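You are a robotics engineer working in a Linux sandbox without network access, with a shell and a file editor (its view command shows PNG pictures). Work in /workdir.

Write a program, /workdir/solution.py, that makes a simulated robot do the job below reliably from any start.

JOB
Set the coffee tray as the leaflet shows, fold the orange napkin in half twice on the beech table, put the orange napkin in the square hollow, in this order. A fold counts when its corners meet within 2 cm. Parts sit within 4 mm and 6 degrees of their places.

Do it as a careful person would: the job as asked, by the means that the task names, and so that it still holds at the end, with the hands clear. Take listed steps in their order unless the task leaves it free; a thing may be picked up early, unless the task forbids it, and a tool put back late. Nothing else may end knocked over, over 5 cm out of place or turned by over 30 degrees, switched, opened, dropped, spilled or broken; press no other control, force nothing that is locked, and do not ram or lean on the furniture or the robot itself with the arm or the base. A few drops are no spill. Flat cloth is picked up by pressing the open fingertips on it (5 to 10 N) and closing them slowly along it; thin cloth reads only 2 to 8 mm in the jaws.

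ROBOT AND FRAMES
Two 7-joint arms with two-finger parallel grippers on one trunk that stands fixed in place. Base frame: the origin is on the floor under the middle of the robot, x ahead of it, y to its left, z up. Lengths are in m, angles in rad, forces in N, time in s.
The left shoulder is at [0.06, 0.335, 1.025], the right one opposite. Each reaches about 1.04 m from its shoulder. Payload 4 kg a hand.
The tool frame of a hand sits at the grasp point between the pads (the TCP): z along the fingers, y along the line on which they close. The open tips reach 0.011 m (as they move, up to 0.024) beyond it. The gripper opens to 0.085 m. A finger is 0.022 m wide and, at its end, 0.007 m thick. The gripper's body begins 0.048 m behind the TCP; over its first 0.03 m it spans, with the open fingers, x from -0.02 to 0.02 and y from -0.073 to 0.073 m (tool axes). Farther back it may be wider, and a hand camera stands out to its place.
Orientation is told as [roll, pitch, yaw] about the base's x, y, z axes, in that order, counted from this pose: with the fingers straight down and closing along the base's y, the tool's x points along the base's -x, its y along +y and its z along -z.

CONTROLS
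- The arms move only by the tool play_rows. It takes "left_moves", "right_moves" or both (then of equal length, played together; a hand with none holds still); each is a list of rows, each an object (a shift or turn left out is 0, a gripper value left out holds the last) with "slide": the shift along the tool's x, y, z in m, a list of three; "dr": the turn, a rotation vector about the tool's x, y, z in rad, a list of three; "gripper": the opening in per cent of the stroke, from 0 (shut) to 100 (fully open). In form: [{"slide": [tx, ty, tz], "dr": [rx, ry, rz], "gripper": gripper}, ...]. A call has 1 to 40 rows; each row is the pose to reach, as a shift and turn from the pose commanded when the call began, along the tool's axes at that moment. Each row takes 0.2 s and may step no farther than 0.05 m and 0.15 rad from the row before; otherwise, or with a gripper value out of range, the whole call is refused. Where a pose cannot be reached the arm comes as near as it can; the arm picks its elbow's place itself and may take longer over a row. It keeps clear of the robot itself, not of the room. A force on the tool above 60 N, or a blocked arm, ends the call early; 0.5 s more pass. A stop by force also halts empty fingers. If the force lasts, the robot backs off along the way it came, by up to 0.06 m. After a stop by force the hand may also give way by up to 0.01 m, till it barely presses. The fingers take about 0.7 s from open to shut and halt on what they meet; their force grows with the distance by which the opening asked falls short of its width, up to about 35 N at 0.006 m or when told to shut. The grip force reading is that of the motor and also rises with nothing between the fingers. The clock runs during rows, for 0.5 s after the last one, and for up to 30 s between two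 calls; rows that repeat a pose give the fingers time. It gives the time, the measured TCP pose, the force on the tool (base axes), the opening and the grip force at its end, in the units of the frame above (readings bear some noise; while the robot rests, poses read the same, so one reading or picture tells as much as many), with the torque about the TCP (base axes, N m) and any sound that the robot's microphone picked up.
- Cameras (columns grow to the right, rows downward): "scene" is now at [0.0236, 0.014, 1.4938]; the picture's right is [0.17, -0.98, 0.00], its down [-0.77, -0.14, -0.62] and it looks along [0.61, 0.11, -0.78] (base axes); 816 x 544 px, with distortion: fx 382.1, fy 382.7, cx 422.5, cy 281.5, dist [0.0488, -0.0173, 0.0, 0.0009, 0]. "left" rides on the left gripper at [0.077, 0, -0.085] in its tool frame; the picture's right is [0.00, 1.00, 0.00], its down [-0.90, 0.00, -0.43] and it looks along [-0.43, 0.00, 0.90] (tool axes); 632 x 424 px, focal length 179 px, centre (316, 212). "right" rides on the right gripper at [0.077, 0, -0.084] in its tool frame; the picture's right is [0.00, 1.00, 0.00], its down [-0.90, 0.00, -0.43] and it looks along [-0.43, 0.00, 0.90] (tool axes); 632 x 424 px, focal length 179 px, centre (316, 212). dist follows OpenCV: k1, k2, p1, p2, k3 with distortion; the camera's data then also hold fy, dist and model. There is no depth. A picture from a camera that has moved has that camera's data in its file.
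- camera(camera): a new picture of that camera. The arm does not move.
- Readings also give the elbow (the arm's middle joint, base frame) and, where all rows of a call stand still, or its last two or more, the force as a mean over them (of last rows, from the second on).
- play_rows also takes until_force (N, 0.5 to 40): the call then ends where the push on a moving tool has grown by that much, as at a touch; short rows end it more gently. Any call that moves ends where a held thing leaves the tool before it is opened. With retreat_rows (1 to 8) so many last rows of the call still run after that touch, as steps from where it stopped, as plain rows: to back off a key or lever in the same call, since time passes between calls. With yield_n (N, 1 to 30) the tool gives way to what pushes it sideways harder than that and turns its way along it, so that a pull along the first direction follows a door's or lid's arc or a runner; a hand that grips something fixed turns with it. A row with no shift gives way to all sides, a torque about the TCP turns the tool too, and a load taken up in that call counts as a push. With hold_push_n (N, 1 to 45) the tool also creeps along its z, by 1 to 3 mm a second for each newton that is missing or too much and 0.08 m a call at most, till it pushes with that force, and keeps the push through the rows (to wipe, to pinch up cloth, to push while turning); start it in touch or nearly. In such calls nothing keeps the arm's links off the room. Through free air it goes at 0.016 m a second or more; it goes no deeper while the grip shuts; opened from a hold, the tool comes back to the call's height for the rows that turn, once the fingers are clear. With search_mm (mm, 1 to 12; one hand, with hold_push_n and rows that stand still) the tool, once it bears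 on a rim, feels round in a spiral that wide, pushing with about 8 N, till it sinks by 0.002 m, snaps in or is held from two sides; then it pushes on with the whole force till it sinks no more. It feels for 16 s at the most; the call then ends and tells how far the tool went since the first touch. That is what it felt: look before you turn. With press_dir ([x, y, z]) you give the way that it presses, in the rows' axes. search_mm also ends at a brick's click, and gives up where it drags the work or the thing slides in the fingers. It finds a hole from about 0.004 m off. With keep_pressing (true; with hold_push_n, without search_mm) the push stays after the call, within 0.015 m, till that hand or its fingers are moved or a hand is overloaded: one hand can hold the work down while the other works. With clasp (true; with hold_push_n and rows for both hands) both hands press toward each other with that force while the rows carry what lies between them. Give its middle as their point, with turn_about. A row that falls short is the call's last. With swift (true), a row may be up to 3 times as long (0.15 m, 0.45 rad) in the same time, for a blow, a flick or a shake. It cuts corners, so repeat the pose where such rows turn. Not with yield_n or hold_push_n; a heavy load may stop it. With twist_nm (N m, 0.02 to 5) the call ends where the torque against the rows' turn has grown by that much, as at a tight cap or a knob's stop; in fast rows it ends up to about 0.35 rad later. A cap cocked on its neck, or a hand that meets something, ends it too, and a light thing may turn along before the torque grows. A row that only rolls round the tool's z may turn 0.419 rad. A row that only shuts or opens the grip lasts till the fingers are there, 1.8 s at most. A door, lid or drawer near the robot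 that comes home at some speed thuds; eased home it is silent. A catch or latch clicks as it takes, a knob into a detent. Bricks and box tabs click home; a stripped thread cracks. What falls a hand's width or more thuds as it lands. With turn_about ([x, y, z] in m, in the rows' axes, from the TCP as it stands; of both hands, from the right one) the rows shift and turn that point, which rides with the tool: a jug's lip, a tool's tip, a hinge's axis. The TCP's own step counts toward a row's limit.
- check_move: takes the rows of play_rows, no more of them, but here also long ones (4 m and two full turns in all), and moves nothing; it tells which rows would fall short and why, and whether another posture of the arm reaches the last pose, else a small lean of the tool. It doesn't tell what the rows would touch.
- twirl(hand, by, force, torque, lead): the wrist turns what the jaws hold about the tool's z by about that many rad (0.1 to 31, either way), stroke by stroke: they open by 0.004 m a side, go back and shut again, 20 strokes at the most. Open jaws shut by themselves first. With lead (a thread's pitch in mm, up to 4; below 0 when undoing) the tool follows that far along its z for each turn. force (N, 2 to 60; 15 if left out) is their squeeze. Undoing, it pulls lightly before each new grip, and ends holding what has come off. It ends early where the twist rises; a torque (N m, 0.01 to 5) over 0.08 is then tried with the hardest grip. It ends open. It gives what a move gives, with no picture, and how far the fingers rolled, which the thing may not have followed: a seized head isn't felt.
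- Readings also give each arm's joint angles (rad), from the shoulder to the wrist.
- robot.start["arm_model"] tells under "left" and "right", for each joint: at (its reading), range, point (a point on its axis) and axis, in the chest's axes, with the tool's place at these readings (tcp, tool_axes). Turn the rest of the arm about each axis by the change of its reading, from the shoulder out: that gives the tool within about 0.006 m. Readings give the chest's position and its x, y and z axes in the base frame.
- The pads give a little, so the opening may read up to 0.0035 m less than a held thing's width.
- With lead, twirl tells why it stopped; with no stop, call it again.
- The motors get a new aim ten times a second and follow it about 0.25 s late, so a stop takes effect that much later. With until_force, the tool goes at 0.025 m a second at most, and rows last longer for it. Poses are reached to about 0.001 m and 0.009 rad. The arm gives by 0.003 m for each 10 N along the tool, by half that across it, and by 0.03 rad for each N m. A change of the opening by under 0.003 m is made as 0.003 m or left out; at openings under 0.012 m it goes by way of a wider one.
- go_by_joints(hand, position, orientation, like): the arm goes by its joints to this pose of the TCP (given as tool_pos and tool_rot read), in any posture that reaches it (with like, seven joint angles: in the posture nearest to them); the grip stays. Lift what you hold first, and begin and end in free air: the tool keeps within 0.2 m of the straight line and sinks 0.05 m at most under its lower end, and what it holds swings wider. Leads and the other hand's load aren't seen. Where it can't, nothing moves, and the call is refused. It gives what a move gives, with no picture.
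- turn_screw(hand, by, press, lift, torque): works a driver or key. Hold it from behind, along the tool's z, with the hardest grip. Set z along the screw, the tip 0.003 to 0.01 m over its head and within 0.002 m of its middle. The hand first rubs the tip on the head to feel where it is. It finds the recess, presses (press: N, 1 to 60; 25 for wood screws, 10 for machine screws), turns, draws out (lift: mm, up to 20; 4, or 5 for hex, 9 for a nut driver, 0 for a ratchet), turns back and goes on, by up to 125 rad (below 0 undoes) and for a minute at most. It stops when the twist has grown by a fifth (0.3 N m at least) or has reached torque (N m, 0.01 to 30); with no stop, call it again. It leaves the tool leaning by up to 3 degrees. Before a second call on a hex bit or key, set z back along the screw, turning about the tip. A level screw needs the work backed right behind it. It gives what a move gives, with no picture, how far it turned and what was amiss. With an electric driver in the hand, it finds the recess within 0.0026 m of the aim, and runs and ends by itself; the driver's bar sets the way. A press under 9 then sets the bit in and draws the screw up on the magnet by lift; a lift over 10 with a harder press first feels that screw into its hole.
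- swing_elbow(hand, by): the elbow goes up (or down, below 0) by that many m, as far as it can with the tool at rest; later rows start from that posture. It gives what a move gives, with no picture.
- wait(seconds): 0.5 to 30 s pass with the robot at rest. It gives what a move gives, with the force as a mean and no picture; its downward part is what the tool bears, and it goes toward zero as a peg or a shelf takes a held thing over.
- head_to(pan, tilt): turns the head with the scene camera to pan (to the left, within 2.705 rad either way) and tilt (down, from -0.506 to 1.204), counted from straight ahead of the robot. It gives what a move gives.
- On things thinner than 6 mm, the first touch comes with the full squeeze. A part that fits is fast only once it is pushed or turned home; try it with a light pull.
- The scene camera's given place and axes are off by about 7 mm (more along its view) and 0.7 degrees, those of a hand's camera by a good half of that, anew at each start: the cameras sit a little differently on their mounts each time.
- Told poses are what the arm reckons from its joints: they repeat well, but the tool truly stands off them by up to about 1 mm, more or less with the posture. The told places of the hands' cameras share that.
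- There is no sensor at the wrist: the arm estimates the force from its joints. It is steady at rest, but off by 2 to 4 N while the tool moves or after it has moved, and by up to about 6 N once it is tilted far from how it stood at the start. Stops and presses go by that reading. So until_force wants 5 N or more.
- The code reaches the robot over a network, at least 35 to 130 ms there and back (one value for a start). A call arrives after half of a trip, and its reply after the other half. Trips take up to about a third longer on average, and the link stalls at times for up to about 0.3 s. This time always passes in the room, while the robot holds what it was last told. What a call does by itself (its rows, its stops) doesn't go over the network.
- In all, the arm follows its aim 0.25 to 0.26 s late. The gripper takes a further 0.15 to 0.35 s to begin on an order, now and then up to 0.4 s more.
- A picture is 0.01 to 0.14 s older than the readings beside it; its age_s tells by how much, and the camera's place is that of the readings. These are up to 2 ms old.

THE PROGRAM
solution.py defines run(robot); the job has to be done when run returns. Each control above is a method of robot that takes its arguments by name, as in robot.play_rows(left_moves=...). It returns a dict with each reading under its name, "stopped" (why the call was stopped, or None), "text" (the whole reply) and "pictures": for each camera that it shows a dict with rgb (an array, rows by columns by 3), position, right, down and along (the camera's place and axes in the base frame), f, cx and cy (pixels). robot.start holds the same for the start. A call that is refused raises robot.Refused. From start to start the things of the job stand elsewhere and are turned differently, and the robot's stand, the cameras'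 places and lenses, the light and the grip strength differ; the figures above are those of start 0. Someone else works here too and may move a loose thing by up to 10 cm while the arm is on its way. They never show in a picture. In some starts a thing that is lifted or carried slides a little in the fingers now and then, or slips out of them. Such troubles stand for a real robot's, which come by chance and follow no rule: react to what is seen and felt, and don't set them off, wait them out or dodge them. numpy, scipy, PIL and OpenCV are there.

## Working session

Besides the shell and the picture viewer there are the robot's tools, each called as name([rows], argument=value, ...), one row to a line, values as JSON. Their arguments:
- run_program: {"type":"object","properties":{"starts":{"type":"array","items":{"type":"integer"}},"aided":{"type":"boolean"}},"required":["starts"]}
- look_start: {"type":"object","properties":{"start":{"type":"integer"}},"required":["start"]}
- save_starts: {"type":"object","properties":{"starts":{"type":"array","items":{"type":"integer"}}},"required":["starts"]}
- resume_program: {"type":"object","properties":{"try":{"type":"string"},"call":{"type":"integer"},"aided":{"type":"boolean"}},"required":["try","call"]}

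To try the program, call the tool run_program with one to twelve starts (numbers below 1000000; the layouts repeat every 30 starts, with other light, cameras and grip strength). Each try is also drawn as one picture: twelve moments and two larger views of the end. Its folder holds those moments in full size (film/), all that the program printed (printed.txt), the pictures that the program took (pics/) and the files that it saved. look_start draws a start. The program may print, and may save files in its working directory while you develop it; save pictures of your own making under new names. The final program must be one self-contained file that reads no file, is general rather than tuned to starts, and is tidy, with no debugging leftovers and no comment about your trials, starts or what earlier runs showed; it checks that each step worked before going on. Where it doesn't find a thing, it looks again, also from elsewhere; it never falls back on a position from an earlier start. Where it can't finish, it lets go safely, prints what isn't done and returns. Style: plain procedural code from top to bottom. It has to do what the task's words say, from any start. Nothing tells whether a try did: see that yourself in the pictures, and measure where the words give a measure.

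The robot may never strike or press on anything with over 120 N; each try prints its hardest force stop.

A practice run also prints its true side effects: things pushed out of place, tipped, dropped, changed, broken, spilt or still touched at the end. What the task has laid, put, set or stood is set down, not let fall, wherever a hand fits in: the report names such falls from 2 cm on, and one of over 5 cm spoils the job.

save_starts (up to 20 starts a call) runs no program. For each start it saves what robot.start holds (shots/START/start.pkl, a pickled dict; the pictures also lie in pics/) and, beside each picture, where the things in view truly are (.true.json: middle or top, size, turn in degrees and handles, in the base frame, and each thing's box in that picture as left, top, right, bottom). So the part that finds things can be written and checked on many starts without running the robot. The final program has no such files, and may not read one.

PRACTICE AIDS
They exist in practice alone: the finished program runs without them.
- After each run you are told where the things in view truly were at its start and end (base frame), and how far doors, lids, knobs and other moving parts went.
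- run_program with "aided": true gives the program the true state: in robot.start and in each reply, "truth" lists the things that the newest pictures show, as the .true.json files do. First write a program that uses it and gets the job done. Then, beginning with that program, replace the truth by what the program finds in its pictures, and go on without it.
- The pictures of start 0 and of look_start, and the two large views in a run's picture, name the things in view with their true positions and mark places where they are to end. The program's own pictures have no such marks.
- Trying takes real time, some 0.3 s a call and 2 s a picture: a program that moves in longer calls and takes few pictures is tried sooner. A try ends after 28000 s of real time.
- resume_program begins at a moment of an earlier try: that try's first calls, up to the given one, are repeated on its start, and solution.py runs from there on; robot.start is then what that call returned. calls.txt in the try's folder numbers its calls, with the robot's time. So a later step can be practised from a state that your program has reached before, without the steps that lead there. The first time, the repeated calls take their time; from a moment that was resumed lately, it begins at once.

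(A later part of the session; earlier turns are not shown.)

```bash
cd /workdir; cat src/d_napkin.py
```

```text
# ---------------------------------------------------------------- handling cloth

NAPKIN_SIDE = 0.29
PINCH_OPENING = 0.04
EDGE_OPENING = 0.055
AHEAD, LEFTWARD = LEVEL[:2]
INWARD = {"left": -np.pi / 2, "right": np.pi / 2}


def heading_of(vector):
    return np.arctan2(vector[1], vector[0])


def lane_sides():
    """The y of the left and the right side of the free lane between the trays."""
    return (placed(world["blue tray"], rectangle(BLUE_TRAY_SIZE)[0])[:, 1].min(),
            placed(world["tray"], rectangle(TRAY_SIZE)[0])[:, 1].max())


def in_lane(x, y, z):
    """A point with its y counted from the middle of the lane."""
    return np.array([x, y + np.mean(lane_sides()) + 0.01, z])


def fingertips(hand):
    position, axes = pose(hand)
    return position + tip_length(0.0) * axes[:, 2]


def holding():
    return [hand for hand in HANDS if 0.0003 < width(hand) < 0.012]


def tip_pose(hand, tip, axes):
    """The pose that has the shut fingertips at this point, leaning as much more as the reach needs."""
    hinge = direction(bearing(hand, tip) - np.pi / 2)
    for angle in sorted(np.arange(-20, 45) * 0.03, key=abs):
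        leaned = turn(angle * hinge) @ axes
        position = tip - tip_length(0.0) * leaned[:, 2] + 0.011 * abs(leaned[2, 0]) * UP
        if reaches(hand, position, leaned):
            break
    cloud = around(position, obstacles())
    while clearance(position, leaned, PINCH_OPENING, cloud[cloud[:, 2] > 0.02], 0.02) < 0.015:
        position = position + 0.005 * UP
    return position, leaned


def lead(ways, axes, speed):
    """Lead the fingertips through their lists of points. Tells whether they all still hold cloth."""
    move({hand: [tip_pose(hand, tip, axes[hand]) for tip in ways[hand]] for hand in ways}, speed)
    return all(hand in holding() for hand in ways)


def tilt_for(span):
    """How far the hands lean apart so that their cameras have room when their tips are this far apart."""
    return np.interp(span, [0.08, 0.22], [0.7, 0.3])


def pinch_pose(hand, spot, heading, tilt, others):
    """A pose with both fingertips level on the spot, as near to this heading and tilt as reach and room allow."""
    cloud, choices = around(spot, obstacles()), []
    cloud = cloud[cloud[:, 2] > spot[2] + 0.001]
    body = np.vstack([grid(*np.linspace(*box, 4).T).reshape(-1, 3) for box in gripper_boxes(PINCH_OPENING)])
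    bodies = np.vstack([np.zeros((0, 3))] + [placed(other, body) for other in others])
    for twist, lean in itertools.product(np.arange(-1.8, 1.9, 0.1), np.arange(0.0, 0.75, 0.1)):
        axes = tool_axes(heading + twist, lean)
        position = spot - tip_length(0.0) * axes[:, 2] + (0.003 + 0.011 * abs(axes[2, 0])) * UP
        if (reaches(hand, position, axes) and reaches(hand, position + 0.07 * UP, axes)
                and clearance(position, axes, PINCH_OPENING, bodies, 0.03) > 0.025):
            room = clearance(position, axes, PINCH_OPENING, cloud, 0.008)
            if room > 0.002:
                choices.append(((position, axes), 300 * room - abs(twist) - 8 * (lean - tilt) ** 2))
    return best_of(choices)[0]


def plan_pinch(spots, headings, tilt=0.3):
    """Poses for pinching at these spots at once, or None."""
    poses = {}
    for hand in sorted(spots, key=lambda hand: -np.linalg.norm(spots[hand] - shoulder(hand))):
        spot = at_height(spots[hand], ground_height(spots[hand]))
        poses[hand] = pinch_pose(hand, spot, headings[hand], tilt, list(poses.values()))
        if poses[hand] is None:
            return None
    return poses


def pinch(poses, openings=(0.04, 0.044, 0.048)):
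    """Press the open fingertips on the cloth, shut them slowly and lift a little. Tells whether all hold cloth."""
    if not poses:
        return False
    hands = list(poses)
    if len(hands) == 1:
        make_room(hands[0], in_lane(0.2, -0.1 * SIDE[hands[0]], 0.0))
    move({hand: [(pose(hand)[0], axes), (position + 0.07 * UP, axes)] for hand, (position, axes) in poses.items()},
         opening=openings[0])
    for opening in openings:
        if opening != openings[0]:
            grip(hands, [opening])
        move({hand: [poses[hand]] for hand in hands}, 0.12)
        grip(hands, opening * np.array([1, 1, 1, 0.8, 0.6, 0.4, 0.2, 0]), hold_push_n=7)
        move({hand: [(pose(hand)[0] + z * UP, pose(hand)[1]) for z in (0.002, 0.003, 0.003, 0.004, 0.018)]
              for hand in hands}, 0.05, opening=0.0)
        hands = [hand for hand in hands if not 0.001 < width(hand) < 0.007]
        if not hands:
            return True
    release(poses)
    return False


def release(hands, sweep=0.0):
    """Let go, brush the pinched ridge over by so much, and rise."""
    gap = 0.02 if sweep else PINCH_OPENING
    grip(hands, [gap / 2, gap])
    if sweep:
        ends = {hand: tip_pose(hand, fingertips(hand) + [sweep + gap / 2, 0.0, -0.003], pose(hand)[1]) for hand in hands}
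        move({hand: [(position + (gap / 2 + 0.007) * abs(axes[2, 1]) * UP, axes)]
              for hand, (position, axes) in ends.items()}, 0.1)
    shift(hands, 0.06 * UP, speed=0.1, opening=PINCH_OPENING)


def stance():
    """For the hands that hold cloth: their axes when they stand side by side, and how far apart they are."""
    hands = holding()
    if len(hands) < 2:
        return {hand: tool_axes(0.7 * INWARD[hand], 0.3) for hand in hands}, 0.06
    span = np.linalg.norm(fingertips("left") - fingertips("right"))
    return {hand: tool_axes(INWARD[hand], tilt_for(span)) for hand in hands}, span


def abreast(axes, span, *stations):
    """Lead the hands side by side through these places (x, z) of the lane."""
    return lead({hand: [in_lane(x, span / 2 * SIDE[hand], z) for x, z in stations] for hand in axes}, axes, 0.17)


def stretch(span):
    """Move the hands apart till the cloth between them is taut. Gives the span at which it is just slack."""
    more = max(0.275 - span, 0.002) / 2
    move({hand: [(pose(hand)[0] + more * SIDE[hand] * LEFTWARD, pose(hand)[1])] for hand in HANDS},
         0.02, until_force=6)
    grip(HANDS, [0.0])
    return max(span, np.linalg.norm(fingertips("left") - fingertips("right")) - 0.012)


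def draw_out():
    """Let the napkin hang from the hands, draw it over the table's edge till it all lies on top, and lay it down."""
    axes, span = stance()
    if len(axes) == 1:
        free = OTHER[holding()[0]]
        move({free: route(free, *rest_pose(free))}, opening=PINCH_OPENING)
    if not axes:
        return release(HANDS)
    shift(axes, 0.08 * UP)
    held = abreast(axes, span, (0.1, 0.2), (0.05, 0.32))
    if held and len(axes) == 2:
        span = stretch(span)
        axes = {hand: tool_axes(INWARD[hand], tilt_for(span)) for hand in HANDS}
    top, x = np.hypot(NAPKIN_SIDE, NAPKIN_SIDE - span) + 0.02, 0.2
    held = len(holding()) == len(axes) and abreast(axes, span, (0.04, top), (-0.07, top), (-0.07, 0.12))
    while held and x < 0.45:
        held = abreast(axes, span, (min(x, 0.31), 0.12 + max(x - 0.31, 0.0)))
        front = napkin_outline([look(holding()[0])])[:, 0].min() if held else 0.0
        if front > 0.025:
            break
        x += 0.06 if front < 0.005 else 0.04 - front
    if not held:
        return draw_out()
    abreast(axes, span, (min(x + 0.05, 0.32), 0.005))
    release(axes, 0.05 * (len(axes) == 2))


# ---------------------------------------------------------------- seeing cloth

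def napkin_outline(views, z=0.003):
    """The outline of the largest orange patch, as it would lie at this height."""
    points = table_grid(0.0015, z)
    mask = (np.maximum(*(tint_map(views, name, points) for name in ("napkin", "sheen"))) > 0.5).astype(np.uint8)
    mask = cv2.morphologyEx(mask, cv2.MORPH_OPEN, np.ones((3, 3)))
    mask = cv2.morphologyEx(mask, cv2.MORPH_CLOSE, cv2.getStructuringElement(cv2.MORPH_ELLIPSE, (11, 11)))
    contours = cv2.findContours(mask, cv2.RETR_EXTERNAL, cv2.CHAIN_APPROX_NONE)[0]
    columns, rows = max(contours, key=cv2.contourArea, default=np.zeros((1, 1, 2), int))[:, 0].T
    return points[rows, columns] * [1, 1, 0]


def see_napkin(z=0.003):
    """Raise both hands to where their cameras see the whole lane, and give the napkin's outline."""
    poses = {hand: tip_pose(hand, in_lane(0.15, 0.19 * SIDE[hand], 0.19), tool_axes(INWARD[hand], 0.35))
             for hand in HANDS}
    for _ in range(3):
        if not move({hand: route(hand, *poses[hand]) for hand in HANDS}, opening=PINCH_OPENING):
            break
    return napkin_outline([look(hand) for hand in HANDS], z)


def area_share(outline):
    return cv2.contourArea(outline[:, :2].astype(np.float32)) / NAPKIN_SIDE ** 2


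def just_inside(outline, point):
    """A spot on the cloth beside this point of its outline, clear of the table's edge."""
    contour = outline[:, :2].astype(np.float32)
    ways = [way for way in ring(36) if cv2.pointPolygonTest(contour, (point + 0.025 * way)[:2], False) > 0]
    return np.maximum(point + 0.024 * unit(sum(ways, np.zeros(3))), [0.04, -1.0, 0.0])


def corners_of(outline):
    """The corners of an oblong outline (near right, far right, far left, near left), and how blunt each is."""
    angle = np.radians((cv2.minAreaRect(outline[:, :2].astype(np.float32))[2] + 45) % 90 - 45)
    corners = []
    for quarter in (-2, -1, 0, 1):
        sides = np.array([direction(angle + (quarter + step) * np.pi / 2) for step in (0, 1)])
        tip = outline[(outline @ sides.sum(0)).argmax()]
        corners.append((outline[np.linalg.norm(outline - tip, axis=1) < 0.03] @ sides.T).max(0) @ sides)
    return np.array(corners), cKDTree(outline).query(corners)[0]


def sides_of(outline):
    """The lengths of an oblong outline's near, right, far and left side."""
    corners = corners_of(outline)[0]
    return np.linalg.norm(corners - np.roll(corners, 1, 0), axis=1)


def lies_open(outline):
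    """Whether the napkin is spread, with one whole edge and its two sharp corners toward the robot."""
    world["score"] = sides_of(outline), corners_of(outline)[1], area_share(outline)
    return (0.285 < sides_of(outline)[0] < 0.306 and corners_of(outline)[1][[0, 3]].max() < 0.009
            and area_share(outline) > 0.62)


def likely_edges(outline):
    """Pairs of points that may lie on one edge of the napkin, the likeliest first: tips with a straight run between."""
    points = outline[::4]
    arms = [unit(np.roll(points, step, 0) - points) for step in (-4, 4)]
    angle = np.arctan2(np.cross(*arms)[:, 2], (arms[0] * arms[1]).sum(1)) % (2 * np.pi)
    bunched = np.clip(points[:, 0] - points[:, 0].max() + 0.07, 0.0, None)
    worth = 0.1 * np.clip(np.pi - angle, -0.5, 1.5) - 0.5 * points[:, 0] - 1.5 * bunched
    choices = []
    for first, count in itertools.product(range(len(points)), range(12, len(points) // 2)):
        run = np.arange(first, first + count) % len(points)
        ends = points[run[[0, -1]]]
        chord = np.linalg.norm(ends[1] - ends[0])
        if 0.1 < chord < NAPKIN_SIDE + 0.02:
            bend = np.abs(np.cross(points[run] - ends[0], unit(ends[1] - ends[0]))).max()
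            choices.append((ends, 0.6 * chord + worth[run[[0, -1]]].sum() - 2.5 * bend))
    edges = []
    while choices and len(edges) < 3:
        edges.append(best_of(choices)[0])
        choices = [choice for choice in choices if np.abs(choice[0] - edges[-1]).max() > 0.03]
    return edges


# ---------------------------------------------------------------- opening the napkin

def lift_by_tip(outline):
    """Hang the napkin from the tip that points at the robot, and lay it down again."""
    spot = just_inside(outline, outline[outline[:, 0].argmin()])
    hand = nearer_hand(spot)
    if pinch(plan_pinch({hand: spot}, {hand: 0.5 * INWARD[hand]})):
        draw_out()


def lift_by_edge(outline):
    """Hang the napkin from what looks like an edge, and lay it down more open than it was.

    An oblong that is too narrow has a strip turned in along a side; hung by a side, it lets that strip fall.
    """
    corners, edges = corners_of(outline)[0], likely_edges(outline)
    box = np.prod(cv2.minAreaRect(outline[:, :2].astype(np.float32))[1]) / NAPKIN_SIDE ** 2
    if area_share(outline) > max(0.84 * box, 0.38):
        edges = ([corners[2:], corners[:2]] if sides_of(outline)[0] < V["narrow"] else [corners[[0, 3]]]) + edges
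    for edge in edges:
        spots = sorted((just_inside(outline, end) for end in edge), key=lambda spot: -spot[1] - 0.2 * spot[0] * np.sign(edge[:, 1].mean()))
        across = spots[0] - spots[1]
        skew = np.clip(heading_of(across) - np.pi / 2, -0.6, 0.6)
        poses = plan_pinch(dict(zip(HANDS, spots)), {hand: INWARD[hand] + skew for hand in HANDS}, tilt_for(max(across[1], abs(across[0]) - 0.08)))
        if poses:
            return pinch(poses) and draw_out()
    lift_by_tip(outline)


def spread_napkin():
    """Work the napkin till it lies open in the lane, and give its outline."""
    by_tip = False
    for _ in range(20):
        outline = see_napkin()
        world["score"] = late() and 1 / 0
        if lies_open(outline):
            return outline
        by_tip = area_share(outline) < 0.25 and not by_tip
        (lift_by_tip if by_tip else lift_by_edge)(outline)


# ---------------------------------------------------------------- holding the napkin by a side

# How far a side sticks out over the table's edge when it is gripped there.
BITE = 0.026
# The fingers point this far to the left then; only so do both wrists have room before the trunk.
LEANS = {"left": -0.75, "right": 0.1}
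ELBOW_OUT_JOINTS = [0.0, 0.8, -0.7, 1.6, 0.3, 1.0, 0.9]


def edge_axes(lean, pitch=1.35):
    """Tool axes that close across the table's edge; the fingers point to the left by lean and ahead by pitch."""
    return turn(-pitch * LEFTWARD) @ tool_axes(np.pi / 2, lean)


def edge_pose(axes, x, y, z, opening=EDGE_OPENING):
    """The pose that has the front of the lower finger's pad here."""
    across = axes[:, 1] * np.sign(axes[2, 1])
    return [x - 0.011 * abs(axes[0, 0]), y, z] + opening / 2 * across - tip_length(opening) * axes[:, 2], axes


def reach_under(hand, y):
    """Bring the lower finger up along the table's edge, so that it bears whatever sticks out there."""
    lean = LEANS[hand]
    move({hand: [edge_pose(edge_axes(1.35 * lean, 0.9), -0.042, y, 0.04),
                 edge_pose(edge_axes(1.15 * lean, 1.1 - 0.27 * lean), -0.042, y, -0.034)]}, opening=EDGE_OPENING)
    way = (-0.0005, -0.032), (-0.0005, -0.024), (-0.005, -0.012), (-0.0005, -0.006)
    move({hand: [edge_pose(edge_axes(lean), x, y, z) for x, z in way]}, 0.06)


def clamp(hand):
    """Bring the upper finger down on all the layers that the lower one bears. Tells whether it holds them."""
    axes = pose(hand)[1]
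    start = edge_pose(axes, 0.0, 0.0, 0.0)[0]
    play({hand: [{"slide": ((edge_pose(axes, 0.0, 0.0, 0.008, opening)[0] - start) @ axes).tolist(),
                  "gripper": 100 * opening / STROKE} for opening in np.linspace(EDGE_OPENING, 0.0, 11)[1:]]})
    return hand in holding()


def slide_napkin(left, right, depth, goal, hand="left", heading=0.0):
    """Press on the napkin so far from the side between these corners, and slide that side's middle to the goal."""
    middle, ahead = at_height((left + right) / 2, goal[2]), np.cross(unit(left - right), UP)
    spot, angle = middle + depth * ahead, wrap(heading - heading_of(ahead))
    by = goal + depth * direction(heading) - spot
    axes = within_reach(hand, spot + 0.06 * UP, tool_axes(-angle / 2, 0.0))
    position = spot + (0.008 + 0.05 * abs(axes[2, 1]) + 0.011 * abs(axes[2, 0])) * UP - tip_length(STROKE) * axes[:, 2]
    move({hand: [(position + 0.04 * UP, axes)]}, opening=STROKE)
    move({hand: [(position, axes)]}, 0.08)
    count = min(int(np.linalg.norm(by) / 0.008 + abs(angle) / 0.05) + 2, 35)
    play({hand: [{"slide": (min(share * (1 + abs(angle)), 1.0) * by @ axes).tolist(), "dr": (share * angle * axes[2]).tolist()}
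                 for share in np.r_[0, 0, 0, np.linspace(0, 1, count), 1]]}, hold_push_n=V["press"])
    shift([hand], 0.05 * UP, speed=0.1)


def bring_to_edge(outline, quarters=0):
    """Turn the napkin to the left by so many quarters and slide it up to the table's edge. Gives its near corners."""
    goal = in_lane(0.018, -0.01, 0.0)
    for _ in range(4):
        right, _, _, left = np.roll(corners_of(outline)[0], quarters, 0)
        if not quarters and abs(left[0] - right[0]) < 0.02 and (np.abs((left + right) / 2 - goal) < [0.018, 0.025, 1]).all():
            break
        slide_napkin(left, right, NAPKIN_SIDE / 2 if quarters else 0.07, goal)
        outline, quarters = see_napkin(), 0
        world["score"] = result("slid", sides_of(outline))
    return corners_of(outline)[0][[3, 0]]


def take_side(left, right, inset):
    """Slide the near side over the table's edge and grip all layers at both its corners.

    Gives, for each hand, the way from its corner to its fingertips; or None if a hand holds nothing.
    """
    middle, half = (left[1] + right[1]) / 2, np.linalg.norm(left - right) / 2
    take_posture("right", *pose("right"), ELBOW_OUT_JOINTS)
    reach_under("right", middle - half + inset)
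    slide_napkin(left, right, 0.07, np.array([-BITE, middle, 0.0]))
    if clamp("right"):
        reach_under("left", middle + half - V["left inset"])
        if clamp("left"):
            return {hand: at_height(fingertips(hand) - [0.002 - BITE, middle + half * SIDE[hand], 0.0], 0.0) for hand in HANDS}
    let_slide([hand for hand in HANDS if pose(hand)[0][2] < 0.03])


def carry_side(ways, pitches, speed=0.17):
    """Lead the hands that hold a side through their points, each with its pitch. Tells whether both still hold it."""
    move({hand: [tip_pose(hand, tip, edge_axes(LEANS[hand], pitch)) for tip, pitch in zip(ways[hand], pitches)]
          for hand in HANDS}, speed)
    return len(holding()) == 2


def let_slide(hands):
    """Open a little, draw the fingers back from under the side that they held, and rise."""
    shift(hands, 0.003 * UP, speed=0.01, opening=0.014)
    move({hand: [(pose(hand)[0] - 0.015 * AHEAD - length * pose(hand)[1][:, 2], pose(hand)[1]) for length in (0.02, 0.045)]
          for hand in hands}, 0.1, opening=0.014)
    move({hand: [tip_pose(hand, fingertips(hand) + [0.04, 0.07 * SIDE[hand], 0.12], edge_axes(LEANS[hand] / 2, 0.2))]
          for hand in hands})


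# ---------------------------------------------------------------- folding the napkin and putting it away

def trailing_side(outline):
    """The middle of the outline's near side and the way along it to the left, even if a corner is curled."""
    near = outline[outline[:, 0] < outline[:, 0].min() + 0.06]
    left, right = near[:, 1].max(), near[:, 1].min()
    front = near[np.abs(near[:, 1] - (left + right) / 2) < (left - right) / 2 - 0.02]
    slope, x = np.polyfit(front[:, 1] - (left + right) / 2, front[:, 0], 1) if len(front) > 20 else (0.0, near[:, 0].min())
    along = unit(np.array([np.clip(slope, -0.15, 0.15), 1.0, 0.0]))
    middle = np.array([x, (left + right) / 2, 0.0])
    ends = (near - middle)[(near - middle) @ np.cross(along, UP) < 0.04] @ along
    world["score"] = log("RESULT trail", (1000 * middle[:2]).round(), round(slope, 3), round(1000 * np.ptp(ends)))
    return middle + (ends.max() + ends.min()) / 2 * along, along


def fold_in_half(outline, quarters, inset):
    """Hang the napkin from its near side, draw its far half onto the table, and lay that side on the far one."""
    left, right = bring_to_edge(outline, quarters)
    grips = take_side(left, right, inset)
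    if not grips:
        return False
    span = np.linalg.norm(left - right) if quarters else max(np.linalg.norm(left - right), NAPKIN_SIDE)
    spread = {hand: (span / 2 * SIDE[hand] + grips[hand][1]) * LEFTWARD + (grips[hand][0] - BITE) * -UP for hand in HANDS}
    apex, end = V["apex"], 0.21
    stations = [(0.04, 0.06, 0.9), (0.09, 0.19, 0.45), (0.04, 0.32, 0.2), (-0.07, 0.32, 0.15), (-0.07, apex, 0.15), (end, apex, 0.1)]
    for _ in range(3):
        if not carry_side({hand: [in_lane(x, -0.01, z) + spread[hand] for x, z, _ in stations] for hand in HANDS},
                          [pitch for _, _, pitch in stations]):
            return draw_out()
        middle, along = trailing_side(napkin_outline([look(hand) for hand in HANDS]))
        if middle[0] - abs(along[0]) * span / 2 > 0.004:
            break
        end += 0.025
        stations = [(end, apex, 0.1)]
    goals = {hand: middle + span / 2 * SIDE[hand] * along + grips[hand] for hand in HANDS}
    for way in ([(0.115, apex, 0.25), (0.06, 0.065, 0.5), (0.035, V["low"], 0.65)], [(0.003, 0.013, 0.8)]):
        held = carry_side({hand: [goals[hand] + [x, 0.0, z] for x, z, _ in way] for hand in HANDS},
                          [pitch for _, _, pitch in way], 0.12)
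        world["score"] = look("right"), look("left")
    let_slide(HANDS)
    return held


def put_napkin(outline):
    """Take the folded napkin by its near side and lay it in the square hollow, far side first."""
    left, right = bring_to_edge(outline)
    grips = take_side(left, right, 0.014)
    if not grips:
        return False
    half = np.linalg.norm(left - right) / 2
    carry_side({hand: fingertips(hand) + [[0.045, 0.0, 0.06]] for hand in HANDS}, [0.9], 0.12)
    world["score"] = look("right"), look("left")
    carry_side({hand: fingertips(hand) + [[0.025, 0.0, 0.04], [0.065, 0.0, 0.1]] for hand in HANDS}, [0.7] * 2, 0.12)
    way = np.array([(-0.024, 0.0, 0.16), (0.061, 0.0, 0.145), (0.061, 0.0, 0.13), (0.036, 0.0, 0.105), (-0.072, 0.0, 0.013)])
    held = carry_side({hand: placed(world["tray"], SQUARE_MIDDLE + way + grips[hand] + half * SIDE[hand] * LEFTWARD)
                       for hand in HANDS}, [0.7] * len(way), 0.12)
    let_slide(HANDS)
    return held


def see_hollow():
    """The outline of the napkin that lies in the square hollow."""
    middle = placed(world["tray"], SQUARE_MIDDLE)
    return napkin_outline([look_at(middle, 0.24, "right")], middle[2] + 0.006)
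```

```bash
cd /workdir; cat src/a_core.py; cat src/w_run.py
```

```text
"""Set the coffee tray, fold the napkin in half twice and put it in the square hollow.

Once the table is found, all places are given in its frame: x runs from its front
edge to the back, y to the left and z up from its top.
"""
import contextlib
import itertools

import cv2
import numpy as np
from scipy.ndimage import map_coordinates, maximum_filter
from scipy.optimize import least_squares
from scipy.spatial import cKDTree
from scipy.spatial.transform import Rotation

HANDS = ("left", "right")
OTHER = {"left": "right", "right": "left"}
SIDE = {"left": 1.0, "right": -1.0}
UP = np.array([0.0, 0.0, 1.0])
STROKE = 0.085
WRIST_TO_TCP = 0.3095
WRIST_REACH = 0.72
CAMERA_IN_TOOL = np.array([0.077, 0.0, -0.085])

# What is known in this run: the robot, its last readings, the frame, the cameras' mounts, the things.
world = {}


# ---------------------------------------------------------------- geometry

def unit(vector):
    return vector / np.maximum(np.linalg.norm(vector, axis=-1, keepdims=True), 1e-9)


def turn(vector):
    return Rotation.from_rotvec(vector).as_matrix()


def wrap(angle):
    return (angle + np.pi) % (2 * np.pi) - np.pi


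def direction(angle):
    return np.array([np.cos(angle), np.sin(angle), 0.0])


def at_height(point, z):
    return np.array([point[0], point[1], z])


def grid(*ranges):
    return np.stack(np.meshgrid(*ranges, indexing="ij"), -1)


def tool_axes(heading, tilt, lean=None):
    """Tool axes with the camera toward heading and the fingers tilted toward lean (or heading)."""
    lean = heading if lean is None else lean
    return turn(tilt * direction(lean - np.pi / 2)) @ turn(heading * UP) @ np.diag([1.0, -1.0, -1.0])


def tip_length(opening):
    """How far the fingertips reach beyond the TCP; they swing forward as they close."""
    return 0.0243 - 0.057 + np.sqrt(0.057 ** 2 - (opening / 2 - 0.006) ** 2)


def gripper_boxes(opening):
    """The gripper as boxes (low corner, high corner) in the tool frame."""
    half, tip = opening / 2, tip_length(opening)
    boxes = [((-0.011, half, tip - 0.009), (0.011, half + 0.0075, tip)),
             ((-0.011, half, tip - 0.038), (0.011, half + 0.012, tip - 0.009)),
             ((-0.016, half, tip - 0.055), (0.016, half + 0.031, tip - 0.038))]
    for a, b in ((0.0, 0.33), (0.33, 0.67), (0.67, 1.0)):
        inner = min(half + (0.008 - half) * t for t in (a, b))
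        outer = max(half + 0.033 + (0.036 - half) * t for t in (a, b))
        boxes.append(((-0.02, inner, tip - 0.055 - 0.04 * b), (0.02, outer, tip - 0.055 - 0.04 * a)))
    boxes += [((low[0], -high[1], low[2]), (high[0], -low[1], high[2])) for low, high in boxes]
    boxes += [((-0.015, -0.025, -0.095), (0.015, 0.025, -0.046)),
              ((-0.02, -0.07, -0.098), (0.02, 0.07, -0.07)),
              ((-0.04, -0.04, -0.26), (0.04, 0.04, -0.093)),
              ((-0.057, -0.019, -0.12), (-0.03, 0.019, -0.077)),
              ((0.06, -0.018, -0.12), (0.101, 0.018, -0.079)),
              ((0.03, -0.048, -0.165), (0.085, 0.048, -0.133))]
    return np.array(boxes)


# ---------------------------------------------------------------- moving

def to_frame(point):
    return world["axes"].T @ (np.asarray(point, float) - world["origin"])


def shoulder(hand):
    return to_frame([0.06, 0.335 * SIDE[hand], 1.025])


def bearing(hand, point):
    offset = point - shoulder(hand)
    return np.arctan2(offset[1], offset[0])


def pose(hand):
    now = world["now"]
    axes = Rotation.from_euler("xyz", now[hand + "_tool_rot"]).as_matrix() @ np.diag([-1.0, 1.0, -1.0])
    return to_frame(now[hand + "_tool_pos"]), world["axes"].T @ axes


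def width(hand):
    return world["now"][hand + "_width"]


def reaches(hand, position, axes):
    return 0.29 < np.linalg.norm(position - WRIST_TO_TCP * axes[:, 2] - shoulder(hand)) < WRIST_REACH


def within_reach(hand, position, axes):
    """The axes, leaned away from the shoulder or toward it by as little as brings the position in reach."""
    hinge = direction(bearing(hand, position) - np.pi / 2)
    leaned = (turn(angle * hinge) @ axes for angle in sorted(np.arange(-30, 31) * 0.03, key=abs))
    return next((choice for choice in leaned if reaches(hand, position, choice)), axes)


def winding(hand):
    """About how far the wrist has turned the camera to the left from the far side of the hand."""
    return -SIDE[hand] * world["now"][hand + "_joint angles"][6]


def pose_numbers(hand, position, axes, wound=0.0):
    """A pose as position, lean and spin; the spin is counted the way that the wrist can turn."""
    side = np.cross(-UP, axes[:, 2])
    lean = unit(side) * np.arctan2(np.linalg.norm(side), -axes[2, 2])
    level = turn(-lean) @ axes[:, 0]
    middle = bearing(hand, position) + wound
    return np.r_[position, lean, middle + wrap(np.arctan2(level[1], level[0]) - middle)]


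def numbers_pose(numbers):
    return numbers[:3], turn(numbers[3:6]) @ tool_axes(numbers[6], 0.0)


def play(rows, **options):
    moves = {hand + "_moves": rows[hand] for hand in rows}
    world["now"] = world["robot"].play_rows(**moves, **options)
    return world["now"]["stopped"]


def move(paths, speed=0.22, opening=None, **options):
    """Lead hands together through their lists of (position, axes). Tells why it stopped, if it did."""
    poses = {hand: [pose(hand)] for hand in paths}
    last = {hand: pose_numbers(hand, *pose(hand), winding(hand)) for hand in paths}
    for goals in zip(*paths.values()):
        ends = {hand: pose_numbers(hand, *goal) for hand, goal in zip(paths, goals)}
        legs = [ends[hand] - last[hand] for hand in paths]
        count = max(max(np.linalg.norm(leg[:3]) / (0.2 * speed), (np.linalg.norm(leg[3:6]) + abs(leg[6])) / 0.14)
                    for leg in legs)
        for hand in paths:
            poses[hand] += [numbers_pose(step) for step in np.linspace(last[hand], ends[hand], int(count) + 2)[1:]]
        last = ends
    jaws = {} if opening is None else {"gripper": min(100.0, 100 * opening / STROKE)}
    for first in range(0, len(poses[hand]) - 1, 40):
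        rows = {}
        for hand in paths:
            start, frame = poses[hand][first]
            rows[hand] = [{"slide": (frame.T @ (p - start)).tolist(),
                           "dr": Rotation.from_matrix(frame.T @ axes).as_rotvec().tolist(), **jaws}
                          for p, axes in poses[hand][first + 1:first + 41]]
        if play(rows, **options):
            break
    return world["now"]["stopped"]


def shift(hands, offset, **options):
    return move({hand: [(pose(hand)[0] + offset, pose(hand)[1])] for hand in hands}, **options)


def grip(hands, openings, **options):
    rows = [{"gripper": float(np.clip(100 * opening / STROKE, 0, 100))} for opening in openings]
    return play({hand: rows for hand in hands}, **options)


def view_pose(hand, target, distance, heading=None, tilt=0.1):
    """A pose in reach from which the hand's camera sees the target clear of the fingers."""
    lean = bearing(hand, target)
    for change in sorted(np.arange(-12, 24) * 0.05, key=abs):
        axes = tool_axes(lean if heading is None else heading, tilt + change, lean)
        position = target - axes @ (CAMERA_IN_TOOL + distance * np.array([-0.15, 0.0, 0.99]))
        if reaches(hand, position, axes):
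            break
    return position, axes


# ---------------------------------------------------------------- pictures

def make_view(camera, picture):
    """A picture with its camera's data as told, in the present frame."""
    u, _, vt = np.linalg.svd(np.column_stack([picture[key] for key in ("right", "down", "along")]))
    view = {"camera": camera, "rgb": picture["rgb"],
            "position": to_frame(picture["position"]), "axes": world["axes"].T @ u @ vt,
            "focal": np.array([picture["f"], picture.get("fy", picture["f"])]),
            "centre": np.array([picture["cx"], picture["cy"]]) - 0.5, "dist": picture.get("dist")}
    if camera in HANDS:
        view["tool"], view["opening"] = pose(camera), width(camera)
    return view


def remounted(view, mount):
    return {**view, "position": view["position"] + view["axes"] @ mount[:3], "axes": view["axes"] @ turn(mount[3:])}


def project(view, points):
    local = (points - view["position"]) @ view["axes"]
    flat = local[..., :2] / np.maximum(local[..., 2:], 0.004)
    if view["dist"] is not None:
        k1, k2, p1, p2, k3 = view["dist"]
        x, y = flat[..., 0], flat[..., 1]
        r2 = np.minimum(x * x + y * y, 2.5)
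        radial = 1 + r2 * (k1 + r2 * (k2 + r2 * k3))
        flat = np.stack([x * radial + 2 * p1 * x * y + p2 * (r2 + 2 * x * x),
                         y * radial + 2 * p2 * x * y + p1 * (r2 + 2 * y * y)], -1)
    return flat * view["focal"] + view["centre"]


def sample(image, pixels):
    """Values of an image at (column, row) places; zero outside it."""
    if image.ndim == 3:
        return np.stack([sample(image[..., i], pixels) for i in range(image.shape[2])], -1)
    return map_coordinates(image, [pixels[..., 1], pixels[..., 0]], np.float32, order=1)


def prepared(view):
    """Add the tints, the colour gradients and the mask of what the hand itself doesn't hide."""
    free = np.ones(view["rgb"].shape[:2], np.uint8)
    if "tool" in view:
        position, axes = view["tool"]
        for box in gripper_boxes(view["opening"])[:-4]:
            pixels = project(view, position + grid(*box.T).reshape(-1, 3) @ axes.T)
            cv2.fillConvexPoly(free, cv2.convexHull(pixels.round().astype(np.int32)), 0)
    smooth = cv2.GaussianBlur(view["rgb"].astype(np.float32), (0, 0), 0.8).transpose(2, 0, 1)
    red, green, blue = np.log(smooth + 8)
    tint = np.dstack([red - green, green - blue, np.maximum(np.maximum(red, green), blue)])
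    red, green, blue = smooth
    colour = np.dstack([(red + green + blue) / 3, 2 * (red - green), 1.5 * (green - blue)])
    level = cv2.GaussianBlur(colour[..., 0], (0, 0), 8)[..., None] + 40
    dx, dy = (cv2.Sobel(colour, -1, *order, scale=0.125) / level for order in ((1, 0), (0, 1)))
    return {**view, "tint": tint, "dx": dx, "dy": dy, "free": cv2.erode(free, np.ones((3, 3), np.uint8))}


def snapshot(camera):
    world["now"] = world["robot"].wait(seconds=0.5)
    return make_view(camera, world["robot"].camera(camera=camera)["pictures"][camera])


def look(camera):
    return prepared(remounted(snapshot(camera), world["mount"][camera]))


def image_normals(view, points, tangents):
    pixels = project(view, points)
    along = unit(project(view, points + 0.0005 * tangents) - pixels)
    return pixels, along[..., ::-1] * [1, -1]


def edge_strength(view, pixels, normals):
    """How much more the colour changes across than along the outline at these places."""
    dx, dy = sample(view["dx"], pixels), sample(view["dy"], pixels)
    across = np.linalg.norm(dx * normals[..., :1] + dy * normals[..., 1:], axis=-1)
    along = np.linalg.norm(dy * normals[..., :1] - dx * normals[..., 1:], axis=-1)
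    return np.maximum(across - 1.5 * along, 0) * (sample(view["free"], pixels) > 0.99)


def outline_score(view, points, tangents):
    """From 0 to 1: how well outlines (the last axis but one runs along each) lie on edges."""
    pixels, normals = image_normals(view, points, tangents)
    strength = edge_strength(view, pixels, normals)
    seen = np.maximum(sample(view["free"], pixels).sum(-1), 0.4 * points.shape[-2])
    return (strength / (strength + 0.03)).sum(-1) / seen


def nearest_edges(view, points, tangents, span):
    """For each outline point: the nearby edge's pixel, its normal, and whether there is one."""
    pixels, normals = image_normals(view, points, tangents)
    steps = np.arange(-span, span + 0.1, 0.25)
    strength = edge_strength(view, pixels[:, None] + steps[:, None] * normals[:, None], normals[:, None])
    strength = cv2.GaussianBlur(strength, (7, 1), 1.5, borderType=cv2.BORDER_REPLICATE)
    peaks = strength * (strength >= maximum_filter(strength, (1, 3)))
    peaks[:, [0, -1]] = 0
    best = (peaks / (peaks + 0.05) * np.exp(-0.5 * (steps / span) ** 2)).argmax(1)
    return pixels + steps[best, None] * normals, normals, peaks[np.arange(len(best)), best] > 0.012


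def fit_outline(views, outline, place, freedom, spans=(3, 2, 1.5)):
    """Settle a body's outline on the edges of the views.

    outline(eye) gives points and tangents in the body's frame, place is (position, axes), and each
    row of freedom is a way (shift, turn) in which it may move, as large as is to be expected.
    Returns the place and the share of the visible outline that lies on edges.
    """
    def moved(amounts):
        step = amounts @ freedom
        return place[0] + step[:3], turn(step[3:]) @ place[1]

    def misses(amounts):
        position, axes = moved(amounts)
        gaps = [((project(view, position + points @ axes.T) - edges) * normals).sum(1)
                for view, points, edges, normals in matches]
        return np.concatenate(gaps + [0.5 * amounts])

    amounts = np.zeros(len(freedom))
    for span in spans:
        position, axes = moved(amounts)
        matches, seen = [], 0
        for view in views:
            points, tangents = outline(axes.T @ (view["position"] - position))
            edges, normals, found = nearest_edges(view, position + points @ axes.T, tangents @ axes.T, span)
            matches.append((view, points[found], edges[found], normals[found]))
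            seen += max(sample(view["free"], project(view, position + points @ axes.T)).sum(), 0.3 * len(points))
        amounts = least_squares(misses, amounts, loss="cauchy", f_scale=span / 3).x
    return moved(amounts), (np.abs(misses(amounts)[:-len(amounts)]) < 1.0).sum() / seen


# ---------------------------------------------------------------- the hand cameras' mounts

def matched_rays(views):
    """Features seen in two of the views: the views' numbers and both rays in camera axes."""
    sift = cv2.SIFT_create(2500, contrastThreshold=0.015, enable_precise_upscale=True)
    features = []
    for view in views:
        keys, marks = sift.detectAndCompute(cv2.cvtColor(view["rgb"], cv2.COLOR_RGB2GRAY), prepared(view)["free"])
        flat = (np.array([key.pt for key in keys]) - view["centre"]) / view["focal"]
        features.append((np.c_[flat, np.ones(len(flat))], np.sqrt(marks / marks.sum(1, keepdims=True))))
    pairs = []
    for i, j in itertools.combinations(range(len(views)), 2):
        for best, second in cv2.BFMatcher().knnMatch(features[i][1], features[j][1], k=2):
            if best.distance < 0.8 * second.distance:
                pairs.append((i, j, features[i][0][best.queryIdx], features[j][0][best.trainIdx]))
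    return [np.array(column) for column in zip(*pairs)]


def pad_edges(view):
    """The two edges of each open pad that stand out against the room, with the way off the pad."""
    position, axes = view["tool"]
    tip, edges = tip_length(view["opening"]), []
    for y in np.array([-1, 1]) * (view["opening"] / 2 + 0.0003):
        edges += [((x, y, tip), (1, 0, 0), (0, 0, 1)) for x in np.linspace(-0.008, 0.009, 14)]
        edges += [((-0.011, y, tip - z), (0, 0, 1), (-1, 0, 0)) for z in np.linspace(0.004, 0.032, 14)]
    points, tangents, outward = np.array(edges, float).transpose(1, 0, 2) @ axes.T
    return position + points, tangents, outward


def find_mount(views):
    """How a camera truly sits on its hand, from features of the room and from its own fingers."""
    first, second, rays_a, rays_b = matched_rays(views)
    places, frames = (np.array([view[key] for view in views]) for key in ("position", "axes"))
    blend = {**views[-1], "rgb": np.mean([view["rgb"] for view in views], 0)}
    points, tangents, outward = pad_edges(blend)

    def ray_gaps(mount):
        axes, eyes = frames @ turn(mount[3:]), places + frames @ mount[:3]
        a, b = np.einsum("nij,nj->ni", axes[first], rays_a), np.einsum("nij,nj->ni", axes[second], rays_b)
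        plane_a, plane_b = np.cross(eyes[second] - eyes[first], a), np.cross(eyes[second] - eyes[first], b)
        slopes = np.c_[np.einsum("nji,nj->ni", axes[second], plane_a)[:, :2],
                       np.einsum("nji,nj->ni", axes[first], plane_b)[:, :2]]
        return blend["focal"][0] * (plane_a * b).sum(1) / np.maximum(np.linalg.norm(slopes, axis=1), 1e-9)

    def all_gaps(mount):
        pads = ((project(remounted(blend, mount), points) - edges) * normals).sum(1)[found]
        return np.r_[ray_gaps(mount)[good], np.tile(pads, 4)]

    mount = np.zeros(6)
    for limit in (10, 3):
        good = np.abs(ray_gaps(mount)) < limit
        mount = least_squares(lambda m: np.r_[ray_gaps(m)[good], m / 0.01], mount,
                              loss="cauchy", f_scale=limit / 3, x_scale=0.01).x
    near, far = np.arange(-0.003, 0.0031, 0.0005), np.arange(-0.012, 0.0121, 0.0005)
    offsets = grid(near, near, far).reshape(-1, 1, 3) @ blend["tool"][1].T
    grey, view = np.log(blend["rgb"].mean(2) + 20), remounted(blend, mount)
    outside, inside = (sample(grey, project(view, points + offsets + step * outward)) for step in (0.0015, -0.0015))
    mount[:3] -= blend["axes"].T @ offsets[np.minimum(outside - inside, 0.6).sum(1).argmax(), 0]
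    blend = {**prepared(blend), "free": np.ones(grey.shape)}
    for limit in (3, 1.5):
        good = np.abs(ray_gaps(mount)) < limit
        edges, normals, found = nearest_edges(remounted(blend, mount), points, tangents, limit)
        mount = least_squares(all_gaps, mount, loss="cauchy", f_scale=limit / 3, x_scale=0.01).x
    return mount, good.sum() > 80 and found.mean() > 0.7


def run(robot):
    world.clear()
    world.update(robot=robot, now=robot.start, axes=LEVEL, origin=TABLE_HEIGHT * UP, set={}, heap=np.zeros((0, 3)))
    survey()
    for name in SECTIONS:
        if not set_part(name):
            print("Not done:", name)
            return
```

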